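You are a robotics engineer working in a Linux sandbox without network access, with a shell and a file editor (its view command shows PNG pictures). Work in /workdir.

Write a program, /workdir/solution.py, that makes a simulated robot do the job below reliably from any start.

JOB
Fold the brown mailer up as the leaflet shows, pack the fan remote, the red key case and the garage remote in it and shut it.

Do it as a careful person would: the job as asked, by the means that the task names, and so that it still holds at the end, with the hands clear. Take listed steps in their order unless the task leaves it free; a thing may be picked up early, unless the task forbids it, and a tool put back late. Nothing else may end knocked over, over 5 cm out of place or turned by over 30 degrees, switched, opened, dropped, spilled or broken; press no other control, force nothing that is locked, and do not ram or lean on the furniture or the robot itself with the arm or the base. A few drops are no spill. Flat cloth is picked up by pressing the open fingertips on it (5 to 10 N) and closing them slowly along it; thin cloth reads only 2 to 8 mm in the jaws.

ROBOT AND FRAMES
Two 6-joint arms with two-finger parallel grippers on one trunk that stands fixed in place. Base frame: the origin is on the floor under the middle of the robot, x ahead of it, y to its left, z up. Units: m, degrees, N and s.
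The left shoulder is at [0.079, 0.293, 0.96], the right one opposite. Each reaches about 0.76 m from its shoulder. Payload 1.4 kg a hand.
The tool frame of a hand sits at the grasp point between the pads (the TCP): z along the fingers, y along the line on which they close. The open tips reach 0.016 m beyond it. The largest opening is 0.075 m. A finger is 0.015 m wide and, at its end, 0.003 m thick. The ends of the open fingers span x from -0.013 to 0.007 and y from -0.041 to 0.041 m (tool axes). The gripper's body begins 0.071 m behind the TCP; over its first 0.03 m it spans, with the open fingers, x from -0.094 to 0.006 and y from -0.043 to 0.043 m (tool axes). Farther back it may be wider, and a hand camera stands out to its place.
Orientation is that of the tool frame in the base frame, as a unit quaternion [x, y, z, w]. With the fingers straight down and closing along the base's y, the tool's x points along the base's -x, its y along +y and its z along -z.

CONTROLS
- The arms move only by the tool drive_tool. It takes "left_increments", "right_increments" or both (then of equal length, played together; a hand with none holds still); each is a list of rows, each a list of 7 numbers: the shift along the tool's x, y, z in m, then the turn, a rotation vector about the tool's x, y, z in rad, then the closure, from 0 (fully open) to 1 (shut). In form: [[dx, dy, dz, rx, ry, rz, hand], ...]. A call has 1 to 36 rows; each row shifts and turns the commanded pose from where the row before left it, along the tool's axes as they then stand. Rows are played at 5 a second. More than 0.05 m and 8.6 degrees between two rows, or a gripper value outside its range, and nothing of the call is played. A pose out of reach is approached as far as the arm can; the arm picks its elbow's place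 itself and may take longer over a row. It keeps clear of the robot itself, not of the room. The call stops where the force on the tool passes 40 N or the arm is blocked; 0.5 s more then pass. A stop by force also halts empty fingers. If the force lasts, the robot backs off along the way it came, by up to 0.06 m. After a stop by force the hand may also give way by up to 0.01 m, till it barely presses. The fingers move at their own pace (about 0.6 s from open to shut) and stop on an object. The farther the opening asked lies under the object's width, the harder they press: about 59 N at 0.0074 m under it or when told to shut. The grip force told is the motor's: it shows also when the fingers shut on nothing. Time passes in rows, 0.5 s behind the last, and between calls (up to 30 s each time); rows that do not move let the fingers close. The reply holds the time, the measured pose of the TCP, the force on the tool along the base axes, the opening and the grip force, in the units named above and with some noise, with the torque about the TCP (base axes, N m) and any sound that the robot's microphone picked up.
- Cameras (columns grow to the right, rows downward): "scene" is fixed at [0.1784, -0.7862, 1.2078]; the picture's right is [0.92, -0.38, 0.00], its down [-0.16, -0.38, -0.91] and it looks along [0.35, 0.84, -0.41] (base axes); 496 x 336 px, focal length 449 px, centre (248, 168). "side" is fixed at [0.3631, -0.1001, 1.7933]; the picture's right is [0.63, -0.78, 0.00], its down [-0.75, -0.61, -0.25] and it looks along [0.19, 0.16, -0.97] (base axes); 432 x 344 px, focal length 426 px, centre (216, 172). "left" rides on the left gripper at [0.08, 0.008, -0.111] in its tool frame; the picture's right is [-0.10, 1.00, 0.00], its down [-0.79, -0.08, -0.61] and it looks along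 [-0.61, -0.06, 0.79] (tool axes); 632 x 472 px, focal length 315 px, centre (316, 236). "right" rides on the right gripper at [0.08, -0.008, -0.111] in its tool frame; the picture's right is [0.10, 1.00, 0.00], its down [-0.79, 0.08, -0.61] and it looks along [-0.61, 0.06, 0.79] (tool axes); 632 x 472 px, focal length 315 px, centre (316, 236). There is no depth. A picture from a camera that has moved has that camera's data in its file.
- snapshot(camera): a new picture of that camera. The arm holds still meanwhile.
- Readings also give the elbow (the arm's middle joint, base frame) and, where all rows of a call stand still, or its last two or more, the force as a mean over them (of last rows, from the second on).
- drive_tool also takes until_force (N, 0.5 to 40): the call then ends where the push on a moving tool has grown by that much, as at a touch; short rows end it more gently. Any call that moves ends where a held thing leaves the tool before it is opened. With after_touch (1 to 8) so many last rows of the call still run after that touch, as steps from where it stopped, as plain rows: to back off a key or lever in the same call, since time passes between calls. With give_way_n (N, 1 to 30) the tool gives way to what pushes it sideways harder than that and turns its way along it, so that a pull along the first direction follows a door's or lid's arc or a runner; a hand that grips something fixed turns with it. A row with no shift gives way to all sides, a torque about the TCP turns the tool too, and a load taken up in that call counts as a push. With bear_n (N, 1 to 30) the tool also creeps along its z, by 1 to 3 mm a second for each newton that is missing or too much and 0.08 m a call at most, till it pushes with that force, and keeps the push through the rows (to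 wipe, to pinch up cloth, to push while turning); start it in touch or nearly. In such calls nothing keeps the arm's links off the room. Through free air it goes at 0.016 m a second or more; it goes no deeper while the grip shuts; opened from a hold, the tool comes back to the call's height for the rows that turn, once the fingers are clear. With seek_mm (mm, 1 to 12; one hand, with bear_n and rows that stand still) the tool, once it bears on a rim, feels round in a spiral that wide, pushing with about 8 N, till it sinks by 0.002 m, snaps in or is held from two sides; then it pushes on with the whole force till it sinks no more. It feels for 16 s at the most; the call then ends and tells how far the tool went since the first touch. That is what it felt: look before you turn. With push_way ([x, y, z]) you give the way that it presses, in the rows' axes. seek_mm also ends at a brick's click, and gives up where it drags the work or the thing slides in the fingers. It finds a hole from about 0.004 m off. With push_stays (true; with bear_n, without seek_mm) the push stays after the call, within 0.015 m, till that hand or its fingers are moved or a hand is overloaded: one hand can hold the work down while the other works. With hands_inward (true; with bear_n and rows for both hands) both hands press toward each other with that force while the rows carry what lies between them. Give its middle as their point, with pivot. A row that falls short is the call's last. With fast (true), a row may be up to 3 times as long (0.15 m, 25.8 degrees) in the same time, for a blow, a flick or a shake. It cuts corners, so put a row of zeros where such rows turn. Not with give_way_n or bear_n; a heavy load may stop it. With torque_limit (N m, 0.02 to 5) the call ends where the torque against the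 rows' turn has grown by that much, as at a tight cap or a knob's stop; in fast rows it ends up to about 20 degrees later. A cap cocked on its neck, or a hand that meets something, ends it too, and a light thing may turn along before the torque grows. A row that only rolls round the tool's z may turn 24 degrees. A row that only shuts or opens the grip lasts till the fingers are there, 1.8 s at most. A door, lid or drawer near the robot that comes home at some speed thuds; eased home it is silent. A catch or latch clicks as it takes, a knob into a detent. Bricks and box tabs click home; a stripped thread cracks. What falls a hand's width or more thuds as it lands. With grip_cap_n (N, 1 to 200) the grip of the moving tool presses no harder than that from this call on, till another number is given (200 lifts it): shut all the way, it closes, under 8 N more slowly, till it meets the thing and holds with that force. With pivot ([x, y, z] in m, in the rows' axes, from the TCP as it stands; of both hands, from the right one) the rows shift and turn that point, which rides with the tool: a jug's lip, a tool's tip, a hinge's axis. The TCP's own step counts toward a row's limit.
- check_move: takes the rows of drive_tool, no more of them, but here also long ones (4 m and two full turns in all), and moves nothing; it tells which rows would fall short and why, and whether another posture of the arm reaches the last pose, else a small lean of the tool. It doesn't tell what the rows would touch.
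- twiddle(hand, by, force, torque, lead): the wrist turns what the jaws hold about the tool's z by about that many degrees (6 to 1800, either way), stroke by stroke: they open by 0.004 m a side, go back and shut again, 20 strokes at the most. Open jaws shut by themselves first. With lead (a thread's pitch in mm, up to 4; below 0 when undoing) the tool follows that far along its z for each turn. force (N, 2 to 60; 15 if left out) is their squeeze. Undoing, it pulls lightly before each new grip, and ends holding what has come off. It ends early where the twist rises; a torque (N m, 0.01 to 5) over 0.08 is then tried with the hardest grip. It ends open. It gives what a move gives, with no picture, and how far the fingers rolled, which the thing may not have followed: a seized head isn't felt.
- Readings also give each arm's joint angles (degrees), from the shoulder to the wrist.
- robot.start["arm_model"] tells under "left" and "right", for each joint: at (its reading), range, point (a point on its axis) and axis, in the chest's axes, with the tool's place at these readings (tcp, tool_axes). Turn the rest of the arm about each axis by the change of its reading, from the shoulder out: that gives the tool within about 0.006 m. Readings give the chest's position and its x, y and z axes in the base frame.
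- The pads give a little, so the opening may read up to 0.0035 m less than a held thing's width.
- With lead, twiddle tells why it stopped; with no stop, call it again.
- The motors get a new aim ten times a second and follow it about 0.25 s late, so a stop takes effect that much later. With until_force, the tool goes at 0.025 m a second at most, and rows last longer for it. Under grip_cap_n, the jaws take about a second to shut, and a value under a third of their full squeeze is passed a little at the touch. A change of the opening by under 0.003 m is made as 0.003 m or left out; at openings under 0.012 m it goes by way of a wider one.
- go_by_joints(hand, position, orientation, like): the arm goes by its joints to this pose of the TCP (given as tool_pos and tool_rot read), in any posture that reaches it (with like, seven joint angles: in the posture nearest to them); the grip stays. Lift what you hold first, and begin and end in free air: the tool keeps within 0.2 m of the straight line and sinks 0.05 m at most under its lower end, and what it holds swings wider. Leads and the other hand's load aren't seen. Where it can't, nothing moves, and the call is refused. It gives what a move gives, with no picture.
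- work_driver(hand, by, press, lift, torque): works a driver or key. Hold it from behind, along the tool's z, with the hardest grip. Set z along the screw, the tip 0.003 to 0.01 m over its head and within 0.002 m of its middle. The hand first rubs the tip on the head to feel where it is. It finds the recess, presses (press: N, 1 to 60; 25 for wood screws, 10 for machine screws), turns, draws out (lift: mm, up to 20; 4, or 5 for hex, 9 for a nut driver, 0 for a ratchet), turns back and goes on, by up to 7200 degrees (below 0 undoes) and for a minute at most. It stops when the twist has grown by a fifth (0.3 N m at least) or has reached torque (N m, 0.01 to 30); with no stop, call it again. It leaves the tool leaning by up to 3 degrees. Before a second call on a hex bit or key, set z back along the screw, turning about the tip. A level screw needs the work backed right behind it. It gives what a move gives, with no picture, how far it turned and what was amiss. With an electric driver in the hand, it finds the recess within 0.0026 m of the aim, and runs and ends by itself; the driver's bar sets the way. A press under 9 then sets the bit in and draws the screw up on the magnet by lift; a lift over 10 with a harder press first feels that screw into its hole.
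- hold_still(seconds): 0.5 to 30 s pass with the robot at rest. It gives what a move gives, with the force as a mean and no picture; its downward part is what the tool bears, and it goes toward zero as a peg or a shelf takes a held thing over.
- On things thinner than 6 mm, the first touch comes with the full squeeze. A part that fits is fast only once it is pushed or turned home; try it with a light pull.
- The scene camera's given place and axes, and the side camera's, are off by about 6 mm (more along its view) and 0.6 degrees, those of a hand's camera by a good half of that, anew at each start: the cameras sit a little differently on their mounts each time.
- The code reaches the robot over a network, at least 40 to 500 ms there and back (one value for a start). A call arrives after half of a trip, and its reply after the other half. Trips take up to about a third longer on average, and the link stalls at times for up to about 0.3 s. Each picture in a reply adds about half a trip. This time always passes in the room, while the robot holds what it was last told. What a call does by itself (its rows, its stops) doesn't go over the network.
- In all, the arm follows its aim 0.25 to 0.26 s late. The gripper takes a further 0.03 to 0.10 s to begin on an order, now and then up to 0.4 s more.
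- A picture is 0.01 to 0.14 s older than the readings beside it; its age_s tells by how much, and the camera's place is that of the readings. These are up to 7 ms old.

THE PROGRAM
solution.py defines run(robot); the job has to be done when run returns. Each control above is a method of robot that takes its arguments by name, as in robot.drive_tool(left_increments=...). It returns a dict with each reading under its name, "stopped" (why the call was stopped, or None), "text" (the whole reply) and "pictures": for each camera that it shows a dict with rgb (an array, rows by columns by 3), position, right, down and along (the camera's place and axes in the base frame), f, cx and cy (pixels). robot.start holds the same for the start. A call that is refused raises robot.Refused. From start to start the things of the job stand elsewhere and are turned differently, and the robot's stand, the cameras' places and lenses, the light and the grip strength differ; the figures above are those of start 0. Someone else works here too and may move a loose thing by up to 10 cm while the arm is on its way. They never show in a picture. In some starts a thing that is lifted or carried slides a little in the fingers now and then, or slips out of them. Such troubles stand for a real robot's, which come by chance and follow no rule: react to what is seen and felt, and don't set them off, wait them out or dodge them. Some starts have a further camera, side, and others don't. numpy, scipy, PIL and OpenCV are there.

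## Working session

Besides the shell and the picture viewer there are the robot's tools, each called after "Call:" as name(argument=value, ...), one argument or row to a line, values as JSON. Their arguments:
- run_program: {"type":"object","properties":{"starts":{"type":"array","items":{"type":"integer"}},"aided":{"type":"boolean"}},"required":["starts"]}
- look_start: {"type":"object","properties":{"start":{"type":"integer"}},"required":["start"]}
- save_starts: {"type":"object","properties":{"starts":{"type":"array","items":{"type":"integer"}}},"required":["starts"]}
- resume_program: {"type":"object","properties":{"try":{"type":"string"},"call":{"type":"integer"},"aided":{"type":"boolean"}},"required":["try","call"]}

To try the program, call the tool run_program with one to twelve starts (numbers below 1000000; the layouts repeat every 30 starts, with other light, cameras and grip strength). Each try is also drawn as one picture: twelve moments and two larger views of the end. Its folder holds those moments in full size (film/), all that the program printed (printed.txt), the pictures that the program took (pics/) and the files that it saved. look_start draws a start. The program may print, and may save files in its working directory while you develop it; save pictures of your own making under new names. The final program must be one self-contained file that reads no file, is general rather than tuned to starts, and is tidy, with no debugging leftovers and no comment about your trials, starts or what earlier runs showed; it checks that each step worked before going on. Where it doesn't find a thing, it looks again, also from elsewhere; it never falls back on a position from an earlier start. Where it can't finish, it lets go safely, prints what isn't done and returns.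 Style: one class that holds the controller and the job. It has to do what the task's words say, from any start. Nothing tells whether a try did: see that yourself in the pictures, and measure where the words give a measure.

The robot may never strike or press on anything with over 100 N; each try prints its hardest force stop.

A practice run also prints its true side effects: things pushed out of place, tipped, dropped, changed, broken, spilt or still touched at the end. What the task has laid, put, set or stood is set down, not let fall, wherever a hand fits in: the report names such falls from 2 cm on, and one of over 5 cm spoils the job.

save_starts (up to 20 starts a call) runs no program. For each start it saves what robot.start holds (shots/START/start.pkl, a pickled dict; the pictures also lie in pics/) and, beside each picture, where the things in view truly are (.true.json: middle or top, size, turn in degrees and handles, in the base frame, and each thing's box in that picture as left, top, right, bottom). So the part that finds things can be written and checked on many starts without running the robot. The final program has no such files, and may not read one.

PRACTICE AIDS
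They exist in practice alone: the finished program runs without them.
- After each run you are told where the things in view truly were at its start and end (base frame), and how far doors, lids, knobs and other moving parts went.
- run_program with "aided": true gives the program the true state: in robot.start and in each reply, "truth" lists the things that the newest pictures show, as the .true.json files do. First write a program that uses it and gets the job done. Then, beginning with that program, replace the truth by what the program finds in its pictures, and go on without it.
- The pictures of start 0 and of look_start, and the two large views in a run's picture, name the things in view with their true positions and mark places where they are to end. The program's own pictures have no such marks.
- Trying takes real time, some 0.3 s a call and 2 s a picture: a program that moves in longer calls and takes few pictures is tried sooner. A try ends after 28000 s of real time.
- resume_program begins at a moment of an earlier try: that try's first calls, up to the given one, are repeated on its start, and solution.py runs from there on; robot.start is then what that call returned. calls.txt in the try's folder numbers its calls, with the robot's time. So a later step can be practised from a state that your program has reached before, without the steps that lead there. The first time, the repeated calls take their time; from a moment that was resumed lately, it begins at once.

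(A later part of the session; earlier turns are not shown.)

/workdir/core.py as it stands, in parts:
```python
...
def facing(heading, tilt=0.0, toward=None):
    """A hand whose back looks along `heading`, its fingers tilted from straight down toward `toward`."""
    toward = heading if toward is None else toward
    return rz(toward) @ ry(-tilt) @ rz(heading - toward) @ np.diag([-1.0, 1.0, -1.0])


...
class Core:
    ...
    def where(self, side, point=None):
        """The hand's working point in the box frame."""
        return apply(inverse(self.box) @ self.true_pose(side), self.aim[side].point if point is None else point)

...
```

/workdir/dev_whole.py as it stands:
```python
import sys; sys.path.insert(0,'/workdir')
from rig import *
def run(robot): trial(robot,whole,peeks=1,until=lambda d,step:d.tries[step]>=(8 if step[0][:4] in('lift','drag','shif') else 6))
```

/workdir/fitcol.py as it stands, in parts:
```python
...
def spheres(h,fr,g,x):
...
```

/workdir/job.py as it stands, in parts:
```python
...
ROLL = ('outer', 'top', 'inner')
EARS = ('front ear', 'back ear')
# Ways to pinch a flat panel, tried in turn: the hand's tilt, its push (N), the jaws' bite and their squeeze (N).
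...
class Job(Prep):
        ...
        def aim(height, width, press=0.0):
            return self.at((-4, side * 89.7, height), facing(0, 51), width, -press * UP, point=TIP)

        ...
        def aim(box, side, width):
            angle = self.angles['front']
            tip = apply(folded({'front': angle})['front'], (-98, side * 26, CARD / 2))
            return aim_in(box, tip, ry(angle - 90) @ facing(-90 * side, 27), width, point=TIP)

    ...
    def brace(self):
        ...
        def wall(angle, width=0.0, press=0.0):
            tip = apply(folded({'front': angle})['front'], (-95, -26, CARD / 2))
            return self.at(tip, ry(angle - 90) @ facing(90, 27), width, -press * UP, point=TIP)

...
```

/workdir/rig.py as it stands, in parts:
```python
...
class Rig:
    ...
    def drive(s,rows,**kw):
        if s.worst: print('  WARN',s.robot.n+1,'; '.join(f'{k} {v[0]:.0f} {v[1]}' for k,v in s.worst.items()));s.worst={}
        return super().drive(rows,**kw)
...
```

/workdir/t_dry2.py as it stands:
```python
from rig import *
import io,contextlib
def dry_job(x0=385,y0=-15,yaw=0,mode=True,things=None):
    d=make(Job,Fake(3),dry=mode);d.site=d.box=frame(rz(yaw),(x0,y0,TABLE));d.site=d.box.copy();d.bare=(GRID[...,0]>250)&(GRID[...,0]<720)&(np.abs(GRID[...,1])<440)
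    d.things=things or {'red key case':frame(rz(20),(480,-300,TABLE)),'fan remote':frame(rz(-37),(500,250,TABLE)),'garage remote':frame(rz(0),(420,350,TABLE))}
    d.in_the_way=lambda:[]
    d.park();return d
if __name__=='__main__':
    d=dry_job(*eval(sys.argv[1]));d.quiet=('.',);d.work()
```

View /workdir/v/a.png

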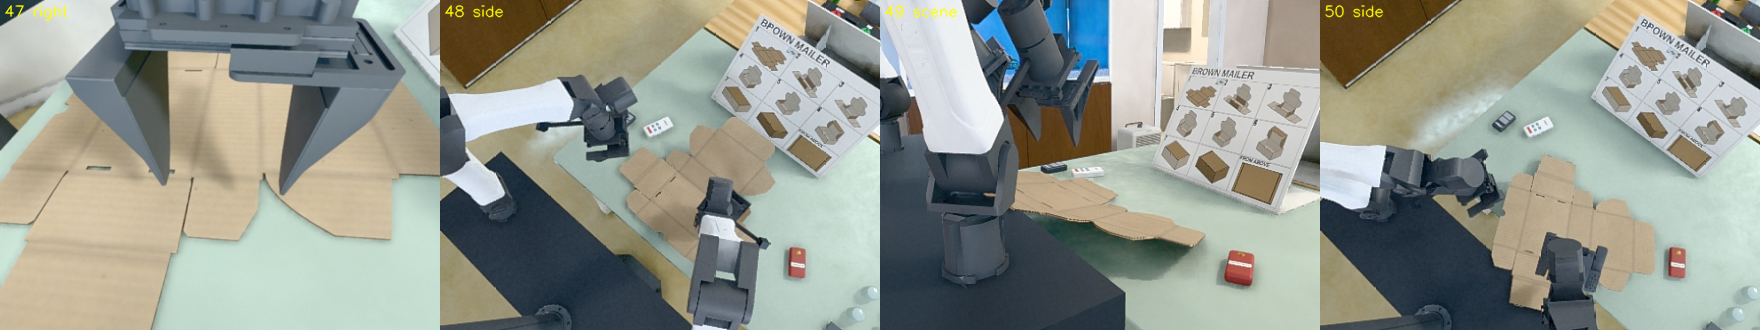

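```bash
cd /workdir && cat > t_gap.py <<'E'
from t_dry2 import *
import job,inspect,textwrap
src=textwrap.dedent(inspect.getsource(Job.brace))
for y,t,press in((26,27,16),(36,27,16),(44,27,16),(26,34,16),(36,31,16),(44,23,16)):
    ns=dict(vars(job));exec(src.replace('(-95, -26,',f'(-95, -{y},').replace('facing(90, 27)',f'facing(90, {t})').replace('0, 16)',f'0, {press})'),ns)
    for p in((398,-13,5),(405,-15,0)):
        with contextlib.redirect_stdout(io.StringIO()): d=dry_job(*p,'touch')
        d.angles.update({'front':55,'back':58,**{(e,s):95 for e in EARS for s in SIDES},**{('outer',s):54 for s in SIDES},**{('inner',s):21 for s in SIDES}});d.angles['back ear',1]=89
        low={};old=d.note_step
        def ns_(goals):
            d.angles['front']=np.clip(90+np.degrees(np.arctan2(d.where(-1,TIP)[0]+59,36)),55,90) if d.aim[-1].width==0 else d.angles['front']
            d.worst={};old(goals);S={h:spheres(d,h,d.goals[h],d.aim[h].width) for h in SIDES};(a,r,n),(b,r2,n2)=S[1],S[-1];D=np.linalg.norm(a[:,None]-b,axis=2)-r[:,None]-r2;i,j=np.unravel_index(D.argmin(),D.shape)
            for k,v in [('gap',(D.min(),n[i]+'/'+n2[j]))]+[(k,v) for k,v in d.worst.items() if k.startswith('touch r') and 'FW' not in k or k[0].isupper()]:
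                if k not in low or v[0]<low[k][0]: low[k]=v
        d.note_step=ns_
        with contextlib.redirect_stdout(io.StringIO()): ns['brace'](d)
        print(y,t,p,'; '.join(f'{k} {v[0]:.0f} {v[1]}' for k,v in low.items()))
E
python t_gap.py
```

```text
26 27 (398, -13, 5) gap 22 w2/plate
26 27 (405, -15, 0) gap 26 w2/plate
36 27 (398, -13, 5) gap 32 w2/plate
36 27 (405, -15, 0) gap 36 w2/plate
44 27 (398, -13, 5) gap 40 w2/plate
44 27 (405, -15, 0) gap 44 w2/plate
26 34 (398, -13, 5) gap 37 w2/plate; touch r RI 1 boom
26 34 (405, -15, 0) gap 41 w2/plate; touch r RI 1 boom
36 31 (398, -13, 5) gap 41 w2/plate
36 31 (405, -15, 0) gap 45 w2/plate
44 23 (398, -13, 5) gap 32 w2/plate
44 23 (405, -15, 0) gap 35 w2/w2
```

```bash
cd /workdir && wc -l core.py see.py prep.py job.py build.py rig.py dev_whole.py && cat job.py
```

```text
  415 core.py
  317 see.py
  321 prep.py
  579 job.py
   17 build.py
  131 rig.py
    3 dev_whole.py
 1783 total
from prep import *

CARRIAGE = np.array([5.0, 0.0, -62.0])
ROLL = ('outer', 'top', 'inner')
EARS = ('front ear', 'back ear')
# Ways to pinch a flat panel, tried in turn: the hand's tilt, its push (N), the jaws' bite and their squeeze (N).
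PINCHES = [(-2.5, 20, 3.5, 11), (-2.5, 24, 1, 9), (-2.5, 21, 1, 6), (-4, 20, 3.5, 11), (-1, 25, 1, 9), (-2.5, 24, 1, 7)]


class Job(Prep):
    def __init__(self, robot):
        super().__init__(robot)
        self.taken_from, self.packed, self.filled = {}, [], np.zeros(FLOOR.shape[:2], bool)
        self.tries, self.attempt, self.outcomes = Counter(), 0, []
        self.brace_angle, self.seated = 94.5, set()

    # ---- holding the mailer ---------------------------------------------------------------------

    def hold_floor(self, side, x=0.0, y=25.0, hand=facing(0, 30), press=20.0, width=50.0):
        self.travel({side: self.at((x, side * y, 130), hand, width)}, grip_cap_n=200)
        self.confirm()
        self.move({side: self.at((x, side * y, 15), hand, width)})
        self.move({side: [self.at((x, side * y, 1), hand, width), self.at((x, side * y, 2), hand, width, -press * UP)]}, step=6)

    def withdraw(self, side, by=90.0):
        self.move({side: [raised(self.aim[side], 0), raised(self.aim[side], by)]})

    def hold_wall(self, side):
        def aim(height, width, press=0.0):
            return self.at((-4, side * 89.7, height), facing(0, 51), width, -press * UP, point=TIP)

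        self.travel({side: [self.at((-30, side * 170, 130), facing(0, 45), 40, point=TIP), aim(100, 40)]}, grip_cap_n=200)
        self.confirm()
        self.move({side: aim(46, 40)}, step=12)
        self.settle(side)
        self.grip([side], 22, 6, 16, 'the side wall')
        self.move({side: aim(46, 0, 8)})

    def let_go(self, side):
        aim = raised(self.aim[side], 0)
        self.move({side: [aim] + [aim._replace(width=34)] * 3 + [raised(aim._replace(width=34), 65)]}, step=12)
        self.travel({side: self.at((-30, side * 200, 130), facing(0, 45), 40, point=TIP)})

    def shift(self):
        """Take the mailer by its front wall and slide it back to its site."""
        def aim(box, side, width):
            angle = self.angles['front']
            tip = apply(folded({'front': angle})['front'], (-98, side * 26, CARD / 2))
            return aim_in(box, tip, ry(angle - 90) @ facing(-90 * side, 27), width, point=TIP)

        side = next((side for side in (RIGHT, LEFT) if self.within_reach(side, [aim(self.box, side, 30)])), RIGHT)
        start, end = aim(self.box, side, 30), aim(self.site, side, 0)
        self.travel({side: [raised(backed(start, 45), 50), backed(start, 45)]}, grip_cap_n=200)
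        self.confirm()
        self.move({side: start}, step=10)
        self.settle(side)
        self.grip([side], 25, 1, 8, 'the front wall')
        self.move({side: end}, step=8, swing=3)
        self.settle(side)
        self.move({side: [end._replace(width=30)] * 3 + [backed(end._replace(width=30), 50)]}, step=12)
        self.box = self.site

    # ---- folding --------------------------------------------------------------------------------

    def pinch_up(self, side, hand, crease, outward, length, angle, end, ahead=18):
        """Take a panel between its crease and its edge and tip it up about the crease."""
        crease, outward = np.array([*crease, 0.0]), np.array([*outward, 0.0])
        axis, finger = np.cross(outward, UP), -np.sign(hand[:, 1] @ outward)
        tilt, press, bite, squeeze = PINCHES[self.attempt % len(PINCHES)]
        tilt = max(tilt, angle - ahead)
        span = length * np.cos(np.radians(angle - tilt))
        wide, snug = OPEN if tilt < 0 else span + 11, span - bite

        def inner(inside, height, tilt, width, force=0.0):
            return self.at(crease - inside * outward + height * UP, turn(axis, tilt) @ hand, width, -force * UP, finger)

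        def landed(width, height, force=0.0):
            aim = inner(8 - (wide - width) / 2 if tilt < 0 else 5, height + 2, tilt, width, force)
            return aim._replace(point=aim.point - [0, finger * 14 * (tilt < 0), 0])

        self.travel({side: [raised(backed(landed(wide, 7), 30), 55), backed(landed(wide, 7), 30)]}, grip_cap_n=200)
        self.confirm()
        self.move({side: landed(wide, 7)}, step=12)
        self.settle(side)
        self.move({side: [landed(wide, -1), landed(wide, 0.5, press)]}, step=4)
        self.move({side: [landed(width, 0.5, press) for width in (*np.linspace(wide, snug, 4)[1:], snug, snug)]})
        self.move({side: [landed(snug, 0.5, press)._replace(width=span - 18)] * 4}, grip_cap_n=squeeze)
        width = self.read_width(side)
        inside = (crease - self.where(side, inner(0, 0, tilt, width).point)) @ outward
        self.move({side: [inner(inside, 2, t, width, press)._replace(width=span - 18) for t in (tilt, end)]}, swing=3)
        self.wait(3)
        self.peek(f'pinch w {width:.1f} inside {inside:.1f} -> {self.read_width(side):.1f}')
        rest, opened = max(tilt, 0.65 * (end - 12)), min(OPEN, width + 12)
        self.move({side: inner(inside, 2, rest, width, press / 2)._replace(width=span - 18)}, swing=3)
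        self.move({side: [inner(inside, 2, rest, width, 4)._replace(width=opened)] * 3}, grip_cap_n=200)
        self.move({side: inner(inside, 2, rest, width)._replace(width=opened)})
        self.move({side: [backed(self.aim[side], 35), raised(backed(self.aim[side], 35), 35)]})

    def lift_back(self):
        angle, self.outcomes = self.angles['back'], [{'back': 18}]
        self.pinch_up(RIGHT, facing(90), (59, -115), (1, 0), 60, angle, np.clip(angle + 36, 28, 52), ahead=6)

    def raise_back(self):
        """Slip the lower finger under the wing and the lid, and swing them up with it."""
        def aim(angle, force=0.0):
            along, tilt, dip, width = (np.interp(angle, [24, 60, 100], values)
                                       for values in ((178, 156, 138), (105, 85, 68), (15, 10, 2), (72, 50, 30)))
            pose, hand = folded({'back': angle})['lid'], ry(98 - angle) @ facing(90, tilt) @ rx(dip)
            return self.at(apply(pose, (along, -64, -1.5)), hand, width, force * pose[:3, 2], -1)

        def under(out):
            hand = ry(78) @ facing(90, 105) @ rx(15)
            return self.at((186 - out / 4, -out, 16), hand, 72, finger=-1)

        start, self.outcomes = self.angles['back'], [{'back': 58}]
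        self.travel({RIGHT: raised(under(170), 90)})
        self.hold_floor(LEFT, -38, 50, facing(-45, 42), 16, 40)
        self.move({RIGHT: under(170)})
        self.settle(RIGHT)
        self.move({RIGHT: [under(85)] + [aim(angle, angle / 32) for angle in np.linspace(start, 118, 14)]}, step=14)
        self.wait(7)
        self.peek('back')
        self.move({RIGHT: [aim(angle, max(0, angle - 65) / 16) for angle in np.linspace(110, 50, 7)] + [backed(aim(48), 100)]})
        self.withdraw(RIGHT, 60)
        self.withdraw(LEFT)

    def lift_front(self):
        angle, self.outcomes = self.angles['front'], [{'front': 18}]
        tilt, end = (0, 30) if angle < 5 else (25, 40)
        self.pinch_up(RIGHT, facing(90, tilt), (-59, -50), (-1, 0), 63, angle, end)

    def raise_front(self):
        """Hook a finger under the front wall's edge and, once the wall has passed it, push on its outer face."""
        def aim(angle, force=0.0):
            hand, pose = ry(-np.interp(angle, [70, 110], [20, 0])) @ facing(90, 30), folded({'front': angle})['front']
            normal, way = pose[:3, 2], hand @ UP
            way = way - max(0.0, way @ normal) * (normal - pose[:3, 0])
            tip = apply(pose, (-122, -66, CARD / 2)) - CARD * normal + 13 * way / np.linalg.norm(way)
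            return self.at(tip, hand, OPEN, force * normal, 1)

        first, self.outcomes = self.angles['front'], [{'front': 62}]
        start = aim(first)._replace(pose=frame(position=self.box[:3, :3] @ (-15, 0, 0)) @ aim(first).pose)
        self.travel({RIGHT: raised(start, 60)})
        self.hold_floor(LEFT, 10, 35, facing(-90, 35))
        self.move({RIGHT: start})
        self.move({RIGHT: [aim(angle, angle / 20) for angle in np.linspace(first, 114, 16)]}, step=12)
        self.wait(6)
        self.peek('front')
        self.move({RIGHT: [aim(angle, max(0, angle - 70) / 8) for angle in np.linspace(114, 50, 8)]}, step=12)
        self.withdraw(RIGHT)
        self.withdraw(LEFT)

    def fold_ears(self, side):
        """Push the ears of one side round with the shut fingers."""
        hand, ears = facing(-90 * side, 52), [(ear, side) for ear in EARS if self.angles[ear, side] < 80]
        self.outcomes = [dict.fromkeys(ears, 86), dict.fromkeys(ears, 40)]
        self.travel({side: self.at((-30, side * 220, 130), facing(-60 * side, 40))})
        self.hold_floor(-side)
        for ear in ears:
            wall = PANELS[ear][0]
            way, end = (1, 159 + 2 * side) if wall == 'back' else (-1, 157 + 6 * side)

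            def aim(angle, force=0.0):
                pose = folded({wall: self.angles[wall], ear: angle})[ear]
                return self.at(apply(pose, (way * 87, side * 128, -4)), hand, 0, force * pose[:3, 2], point=TIP)

            start = self.at((way * 112, side * 128, 26), hand, point=TIP)
            self.move({side: [raised(backed(start, 60), 50), backed(start, 60), start]})
            self.move({side: [aim(angle, angle / 60) for angle in np.linspace(0, end, 11)]}, step=12)
            self.wait(5)
            self.peek('ear')
            self.move({side: [aim(130, 1.2), aim(105, 0.4), aim(80), backed(aim(80), 60)]})
        self.withdraw(-side, 120)

    def lift_side(self, side):
        angle, self.outcomes = sum(self.angles[name, side] for name in ROLL), [{('inner', side): 18}]
        self.pinch_up(side, facing(0, 23), (-12, side * 163.2), (0, side), 60, angle, 41)

    def raise_side(self, side):
        """Get under a side's lifted edge with the shut fingers and swing the side up."""
        hand, (outer, top, inner) = rx(-48 * side) @ facing(0, 20), (self.angles[name, side] for name in ROLL)

        def aim(angle, push=0.0, off=0.0):
            pose = folded({('outer', side): angle, ('top', side): top, ('inner', side): inner + 6 + angle / 9})['inner', side]
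            tip = apply(pose, (0, side * np.interp(angle, [45, 90], [205, 192]), -1.5 - off))
            return self.at(np.maximum(tip, (-99, -300, 10)), hand, 0, push * pose[:3, 2], -side)

        self.outcomes = [{('outer', side): 54, ('inner', side): inner + 3}]
        start, under = (self.at((0, side * out, 10), hand, finger=-side) for out in (238, 213))
        self.travel({side: raised(start, 100)})
        self.hold_floor(-side)
        self.move({side: start})
        self.settle(side)
        self.move({side: [under] + [aim(angle, min(1.6, angle / 20)) for angle in np.linspace(outer + 4, 101, 13)]}, step=9)
        self.wait(5)
        self.peek('side')
        self.move({side: [aim(80, 0.8), aim(65), aim(48), aim(45, 0, 15), backed(aim(45, 0, 15), 30)]})
        self.withdraw(-side, 120)

    def brace(self):
        """Stand the front and back walls upright and leave the left hand holding both by their left ears.

        It grips the back ear and lays its fingers down on the front ear, while the right hand holds the front wall.
        """
        def wall(angle, width=0.0, press=0.0):
            tip = apply(folded({'front': angle})['front'], (-95, -26, CARD / 2))
            return self.at(tip, ry(angle - 90) @ facing(90, 27), width, -press * UP, point=TIP)

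        def ear(angle, bend, width=0.0, press=0.0):
            name = 'back ear', LEFT
            move = folded({'back': angle, name: bend})[name] @ inverse(folded({'back': upright, name: 90})[name])
            aim = self.at(apply(move, (31, 90, 31)), move[:3, :3] @ facing(0, 55), width, -press * UP, point=TIP)
            return aim._replace(point=np.array([5.0, 0.0, -28.0]))

        front, back, bend, upright = self.angles['front'], self.angles['back'], self.angles['back ear', LEFT], self.brace_angle
        starts = {LEFT: ear(back, bend, 30), RIGHT: wall(front, 30)}
        self.travel({side: [raised(backed(aim, 45), 50), backed(aim, 45)] for side, aim in starts.items()}, grip_cap_n=200)
        self.confirm()
        self.move(starts, step=10)
        for side in SIDES:
            self.settle(side)
        self.grip(SIDES, 25, 1, 6, 'the front wall or the back ear')
        shares, askew = np.linspace(0, 1, 8), 85.5 if self.attempt % 3 == 2 else 88.5
        self.move({RIGHT: [wall(front + t * (88 - front), 0, 4 + 6 * t) for t in shares]}, step=6, swing=4)
        self.move({LEFT: [ear(back + t * (upright - 2 - back), bend + t * (askew - bend), 0, 2 * t) for t in shares]}, step=6, swing=4)
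        self.move({LEFT: ear(upright - 1, askew, 0, 16)})
        self.move({RIGHT: [wall(88)] + [moved(wall(88, 30), (0, -out, up)) for out, up in ((0, 0), (0, 0), (22, 20), (60, 48), (110, 100))]})
        self.travel({RIGHT: self.at((20, -215, 190), facing(85, 30), OPEN, point=TIP)})
        self.angles['back ear', LEFT] = askew
        self.look({'front': 88, 'back': 88}, {'front': 60, 'back': 88})
        self.brace_angle = np.clip(upright + np.clip(0.4 * (self.angles['front'] - self.angles['back']), -2.5, 2.5), 88, 100)
        if self.angles['front'] < 82 - self.attempt or self.angles['back'] < 84.5 - self.attempt / 2:
            self.unbrace()
            raise RuntimeError('the front and back walls do not stand upright')

    def unbrace(self):
        opened = raised(self.aim[LEFT], 1)._replace(width=24)
        self.move({LEFT: [raised(self.aim[LEFT], 0)] + [opened] * 4 + [raised(backed(opened, 20), 15), raised(backed(opened, 40), 70)]}, step=12)

    def roll(self, side):
        """Roll an inner wall over its ears with one finger, while the other holds the outer wall up."""
        def aim(outer, top, inner, share=1.0, off=0.0):
            pose, total = folded(dict(zip([(name, side) for name in ROLL], (outer, top, inner))))['inner', side], outer + top + inner
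            tip = apply(pose, (27, side * np.interp(total, [120, 255], [191, 210]), -1.5 - off))
            lean = np.interp(total, [120, 150, 180, 210, 240, 260], [55, 50, 32, 16, 4, -3])
            width = (94.7 - side * tip[1]) / np.cos(np.radians(lean)) + np.interp(total, [120, 170], [30, 0])
            force = share * np.array([0, -2 * side, -np.interp(total, [90, 140], [0, 3])])
            return self.at(tip, rx(-lean * side) @ facing(0, 44), np.interp(total, [95, 125], [34, width]), force, -side)

        def cupped(outer, push=0.0, off=0.0):
            pose = folded({('outer', side): outer})['outer', side]
            return self.at(apply(pose, (27, side * 143, -1.5 - off)), rx(-min(55, 115 - outer) * side) @ facing(0, 44),
                           OPEN, push * pose[:3, 2], side)
< truncated lines 263-296 >
... press
            if self.clicks > clicks:
                self.move({side: [astride(66, 18, min(press, 28), 4)] * 8})
                break
        self.move({side: [astride(72, self.read_width(side))] + away[:1] * 3 + away})

    def roll_side(self, side):
        self.outcomes = self.rolled(side)
        self.seated.discard(side)
        if side == RIGHT:
            self.brace()
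        self.travel({side: self.at((-20, side * 210, 170), rx(-40 * side) @ facing(0, 35), 50)})
        if side == LEFT:
            self.hold_wall(RIGHT)
        self.roll(side)
        self.latch(side)
        if side == RIGHT:
            self.unbrace()
        else:
            self.let_go(RIGHT)

    def seat_wall(self, side):
        """Lay the shut fingers across a standing side wall and press its tabs fully home."""
        def aim(height, press=0.0):
            return self.at((-27, side * 86, height), facing(-90 * side, 66), 0, -press * UP, point=(5, 0, -6))

        self.outcomes = self.rolled(side)
        self.travel({side: [backed(aim(110), 60), aim(90)]}, grip_cap_n=200)
        self.confirm()
        self.move({side: [aim(66)] + [aim(66, min(30, 26 + 2 * self.attempt))] * 12}, step=6)
        self.peek(f'seated {self.hands(side)}')
        self.move({side: [aim(66), aim(90), backed(aim(110), 60)]})
        self.seated.add(side)

    def rolled(self, side):
        """How a side may be after it was rolled: home, nearly so, or sprung open."""
        home = dict.fromkeys(self.held_by(side), 90)
        return [home, {**home, 'front': 83, 'back': 83}, {('outer', side): 54, ('top', side): 40, ('inner', side): 72}]

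    @staticmethod
    def held_by(side):
        """The creases that a side's tabs hold square."""
        return ['front', 'back'] + [(name, side) for name in ROLL + EARS]

    # ---- packing --------------------------------------------------------------------------------

    def slot(self, side, name):
        """Where across the mailer a thing goes, clear of the wings, and how high: beside those that are in, or else on them."""
        taken = FLOOR[0, self.filled.mean(0) > 0.3, 1]
        for y in side * np.array([47, -47, 0, 3, -3]):
            if np.abs(taken - y).min(initial=99) >= THINGS[name][1] / 2:
                return y, CARD
        return 0, CARD + 17

    def pack(self, name):
        """Carry a thing low to the mailer and set it down inside, clear of where the flap will come."""
        grip = next((grip for grip in self.grips(name, PACKING_TILTS) if grip[0] * apply(inverse(self.box), grip[1][:3, 3])[1] > 0), None)
        if grip is None:
            return self.put_aside(name)
        side, pose, hand = grip
        self.pick(name, side, pose, hand)
        x, y, _ = self.where(side)
        way = [frame(position=(-5, side * 190, height)) for height in (26, 84)]
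        if x > 0 and side * y < 190:
            way.insert(0, frame(self.box[:3, :3].T @ pose[:3, :3], (x, side * 190, 26)))
        self.carry(side, [self.way_to(self.box @ stop, hand, 0)[2] for stop in way])
        y, z = self.slot(side, name)
        lean = np.clip(y / 5, -10, 10)
        middle, back = (self.at((x, y, z + 5 + abs(lean) / 3), rx(lean) @ hand) for x in (1, 9))
        self.carry(side, [raised(middle, 84 - z)])
        self.settle(side)
        self.carry(side, [raised(middle, 30)], 12)
        self.set_down(side, back)
        self.things[name] = self.box @ frame(position=(9, y, z))

    def inside(self, pose):
        x, y, _ = apply(inverse(self.box), pose[:3, 3])
        return bool(abs(x) < 45 and abs(y) < 75)

    def check_packed(self, name):
        """See whether the mailer's contents have grown and, if not, where on the table the thing is."""
        with suppress(RuntimeError):
            self.travel({RIGHT: self.at((-40, -5, 150), facing(0, 5), OPEN)})
        before, self.filled = self.filled, contents(self.view(HAND[RIGHT]), self.box)
        self.tell(f'inbox {name} {self.filled.sum()} ' + ''.join('.#'[int(v)] for v in self.filled.mean(0)[::4] > 0.3), name)
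        self.park()
        if self.filled.sum() < before.sum() + 1300:
            with suppress(*[RuntimeError] * self.inside(self.things[name])):
                self.locate(name)
            if not self.inside(self.things[name]):
                return
        self.packed.append(name)

    # ---- shutting -------------------------------------------------------------------------------

    def bend_flap(self):
        """Grip the tuck flap and bend it as far as the wrist goes."""
        def aim(angle, width=0.0):
            move = folded({'back': 90, 'lid': lid - angle / 6, 'flap': angle})['flap'] @ inverse(folded({'back': 90})['flap'])
            return self.at(apply(move, (59, -40, 207)), move[:3, :3] @ facing(90, 40), width, point=TIP)

        lid, first = self.angles['lid'], self.angles['flap']
        self.travel({RIGHT: backed(aim(first, 50), 70)})
        self.move({RIGHT: aim(first, 50)}, step=12)
        self.settle(RIGHT)
        self.grip([RIGHT], 25, 1, 6, 'the flap')
        self.move({RIGHT: [aim(angle) for angle in np.linspace(first, 90, 12)]}, swing=5)
        self.wait(6)
        self.peek(f'bent {self.hands(RIGHT)}')
        if self.read_width(RIGHT) < 1:
            raise RuntimeError('the flap slipped out of the fingers')
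        self.move({RIGHT: [aim(70), aim(54), aim(54, 30), aim(54, 30), backed(aim(54, 30), 60), raised(backed(aim(54, 30), 70), 30)]}, swing=5)
        self.angles['flap'] = 48.0

    def crease_flap(self):
        """Pinch the bent flap toward the lid, well past square, since it springs back."""
        def aim(angle, force=0.0, off=0.0):
            pose = folded({'back': 90, 'flap': angle})['flap']
            tip = apply(pose, (272.5, -25, -1.5 - off))
            width = min(OPEN, 60 - tip[0] + np.interp(angle, [70, 110], [20, 0]))
            return self.at(tip, facing(90, 35), width, force * pose[:3, 2], 1)

        self.outcomes = [{'flap': 87}, {'flap': 45}]
        self.hold_wall(LEFT)
        self.travel({RIGHT: self.at((10, -170, 240), facing(90, 35), OPEN)}, grip_cap_n=200)
        if self.angles['flap'] < 35:
            self.bend_flap()
        first = self.angles['flap']
        self.travel({RIGHT: raised(aim(first, 0, 12), 30)}, grip_cap_n=20)
        self.move({RIGHT: aim(first, 0, 12)})
        self.move({RIGHT: [aim(angle, 4) for angle in np.linspace(first, 143, 10)]}, step=6)
        self.wait(6)
        self.peek(f'flap {self.read_width(RIGHT):.1f}')
        self.move({RIGHT: [aim(115, 1.5), aim(95), aim(85, 0, 8), raised(aim(85, 0, 8), 50)]})
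        self.travel({RIGHT: self.at((0, -200, 230), facing(90, 35), OPEN)})
        self.let_go(LEFT)

    def bend_wing(self, side):
        """Grip a wing and turn it square, which spares the lid the push that a finger would give it."""
        def aim(angle, width=0.0):
            move = folded({'back': 90, 'lid': lid, ('wing', side): angle})['wing', side] @ inverse(folded({'back': 90})['lid'])
            return self.at(apply(move, (59, side * 103, 125)), move[:3, :3] @ facing(-90 * side, 58), width, point=TIP)

        lid, first = self.angles['lid'], self.angles['wing', side]
        self.move({side: [backed(aim(first, 50), 70), aim(first, 50)]}, step=15)
        self.settle(side)
        self.grip([side], 25, 1, 6, 'the wing')
        self.move({side: [aim(angle) for angle in np.linspace(first, 103, 14)]}, swing=5)
        self.wait(5)
        self.peek(f'bent {self.hands(side)}')
        self.move({side: [aim(80), aim(58), aim(58, 36), aim(58, 36), backed(aim(58, 36), 60)]}, swing=5)
        self.angles['wing', side] = 52.0

    def crease_wing(self, side):
        """Sweep a bent wing round with one finger and pinch it toward the lid."""
        def aim(angle, force=0.0, off=0.0):
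            pose = folded({'back': 90, name: angle})[name]
            tip = apply(pose, (179, side * np.interp(angle, [60, 120], [122, 116]), -2.5 - off))
            width = min(60, 60 - tip[0] + np.interp(angle, [60, 110], [30, 0]))
            return self.at(tip, facing(-90 * side, np.interp(angle, [0, 100], [56, 69])), width, force * pose[:3, 2], -side)

        name, self.outcomes = ('wing', side), [{('wing', side): 89}, {('wing', side): 50}]
        self.hold_wall(-side)
        self.travel({side: self.at((10, side * 220, 200), facing(-90 * side, 50), 50)}, grip_cap_n=200)
        if self.angles[name] < 45:
            self.bend_wing(side)
        first = self.angles[name]
        self.move({side: [backed(aim(first, 0, 20), 40), aim(first, 0, 20)]}, grip_cap_n=20)
        self.move({side: [aim(angle, 2) for angle in np.linspace(first, 154, 12)]}, step=8)
        self.wait(6)
        self.peek(f'wing {self.read_width(side):.1f}')
        self.move({side: [aim(125, 1), aim(105), aim(85, 0, 8), backed(aim(85, 0, 8), 70)]})
        self.let_go(-side)

    def shut_lid(self):
        """Steer the lid down with the flap pinched to it till the flap is in, then press it home."""
        def inward(lid):
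            return folded({'back': 90, 'lid': lid})['lid'][:3, 2]

        def steer(lid, push=0.0, flap=121.0, off=0.0, loose=0.0):
            poses, pitch = folded({'back': 90, 'lid': lid, 'flap': flap}), ry(-0.55 * lid)
            tip = apply(poses['flap'], (264.5, -10, -1.5 - off))
            width = (apply(poses['lid'], (200, 0, 0)) - tip) @ inward(lid) / (pitch[:, 0] @ inward(lid)) - 1.5
            force = push * inward(lid) - (not off) * poses['lid'][:3, 0]
            return self.at(tip, pitch @ facing(90, 35), width + loose, force, 1)

        def press(lid, force):
            pose = folded({'back': 90, 'lid': lid})['lid']
            return self.at(apply(pose, (216, -10, 0)), facing(90, 35), 50, force * inward(lid), -1)

        self.outcomes = [{'lid': 89, 'flap': 90}, {'lid': 70, 'flap': 103}, {'lid': 54, 'flap': 75}]
        push, lid = 0.0, self.angles['lid']
        tucked = lid > 62 and lid + self.angles['flap'] > 160
        start = raised(press(lid, 0), 10) if tucked else steer(lid, 0, self.angles['flap'], 12, 16)
        self.travel({RIGHT: [self.at((10, -170, 240), facing(90, 35), 50), raised(start, 40)]}, grip_cap_n=20)
        self.confirm()
        self.move({RIGHT: start})
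        if not tucked:
            self.move({RIGHT: steer(lid)}, step=5)
            for goal in [goal for goal in (12, 24, 36, 48, 58, 66, 72, 72) if goal > lid]:
                self.move({RIGHT: [steer(angle, push + (angle - lid) / 30) for angle in np.linspace(lid, goal, 4)[1:]]}, step=7)
                push, lid = push + (goal - lid) / 30 + 0.8 * self.lag(RIGHT, inward(goal))[1], goal
                self.peek(f'lid {goal} push {push:.1f} w {self.read_width(RIGHT):.1f}', goal > 50)
            self.move({RIGHT: press(73, push)}, step=7)
        self.move({RIGHT: [press(angle, push + 1) for angle in (80, 85, 90)] + [press(90, min(20, 12 + 4 * self.attempt))] * 3}, step=5)
        self.wait(6)
        self.peek(f'pressed {self.hands(RIGHT)}')
        self.withdraw(RIGHT)

    # ---- the job --------------------------------------------------------------------------------

    def next_step(self):
        """The first step that is not done yet, with its arguments; None when all are."""
        angles = self.angles
        if angles['lid'] > 84:
            return None
        flat, formed = angles['back'] < 8 and not self.tries['lift_back',], ('outer', LEFT) in self.locked
        if angles['front'] > 36:
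            self.site = frame(position=np.maximum(self.site[:3, 3], (410, -99, 0)))
        distance, turned = offset_between(self.site, self.box)
        astray = distance > (8 if flat else 28) or abs(turned) > (2.5 if flat else 7) or abs(self.box[0, 3] - self.site[0, 3]) > 17
        if astray or not formed:
            for name in self.in_the_way():
                return 'put_aside', name
        if astray:
            return ('drag',) if angles['front'] < 36 else ('shift',)
        for wall in ('back', 'front'):
            if angles[wall] < 36:
                return (('lift_' if angles[wall] < (17 if wall == 'back' else 14) else 'raise_') + wall,)
        for side in SIDES:
            if min(angles[ear, side] for ear in EARS) < 78 and angles['outer', side] < 30:
                return 'fold_ears', side
        lying = [side for side in (RIGHT, LEFT) if angles['outer', side] < 33]
        for side in lying:
            if sum(angles[name, side] for name in ROLL) < 10:
                return 'lift_side', side
        if lying:
            return 'raise_side', lying[0]
        for side in (RIGHT, LEFT):
            if ('outer', side) not in self.locked or side not in self.seated:
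                return 'seat_wall' if angles['outer', side] > 80 else 'roll_side', side
        for name in THINGS:
            if name not in self.packed:
                return 'pack', name
        for side in SIDES:
            if angles['wing', side] < 80 and angles['lid'] < 30:
                return 'crease_wing', side
        if angles['flap'] < 78 and angles['lid'] < 30:
            return ('crease_flap',)
        return ('shut_lid',)

    def take_step(self, step, *arguments):
        """Do a step, clear the view and see what came of it."""
        before, clicks, self.outcomes = dict(self.angles), self.clicks, []
        try:
            getattr(self, step)(*arguments)
        except RuntimeError as trouble:
            print(f'{step}: {trouble}')
            self.retreat()
        self.park()
        self.go_to_look(*OVERVIEW)
        self.angles = before
        self.look(*self.outcomes, {name: before[name] for outcome in self.outcomes for name in outcome})
        self.park()
        firm = self.clicks > clicks or step == 'seat_wall' and self.attempt > 1
        if step in ('roll_side', 'seat_wall') and firm and self.angles['outer', arguments[0]] > 80:
            self.locked.update(self.held_by(*arguments))
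            self.angles.update(dict.fromkeys(self.locked, 90.0))
        if step == 'put_aside':
            self.locate(*arguments)
        if step == 'pack':
            self.check_packed(*arguments)

    def work(self):
        while step := self.next_step():
            self.attempt = self.tries[step]
            self.tries[step] += 1
            if self.attempt == (24 if step[0] in ('drag', 'shift') else 12):
                raise RuntimeError(f'{step[0]} did not succeed')
            self.take_step(*step)

    def perform(self):
        try:
            self.survey()
            self.site = self.choose_site()
            self.work()
            print('The mailer is folded, packed and shut.')
        except RuntimeError as trouble:
            self.retreat()
            self.park()
            left = ['folding the mailer'] * (('outer', LEFT) not in self.locked)
            left += [f'packing the {name}' for name in THINGS if name not in self.packed] + ['shutting the lid']
            print(f'Stopped, since {trouble}. Not done: {", ".join(left)}.')
```

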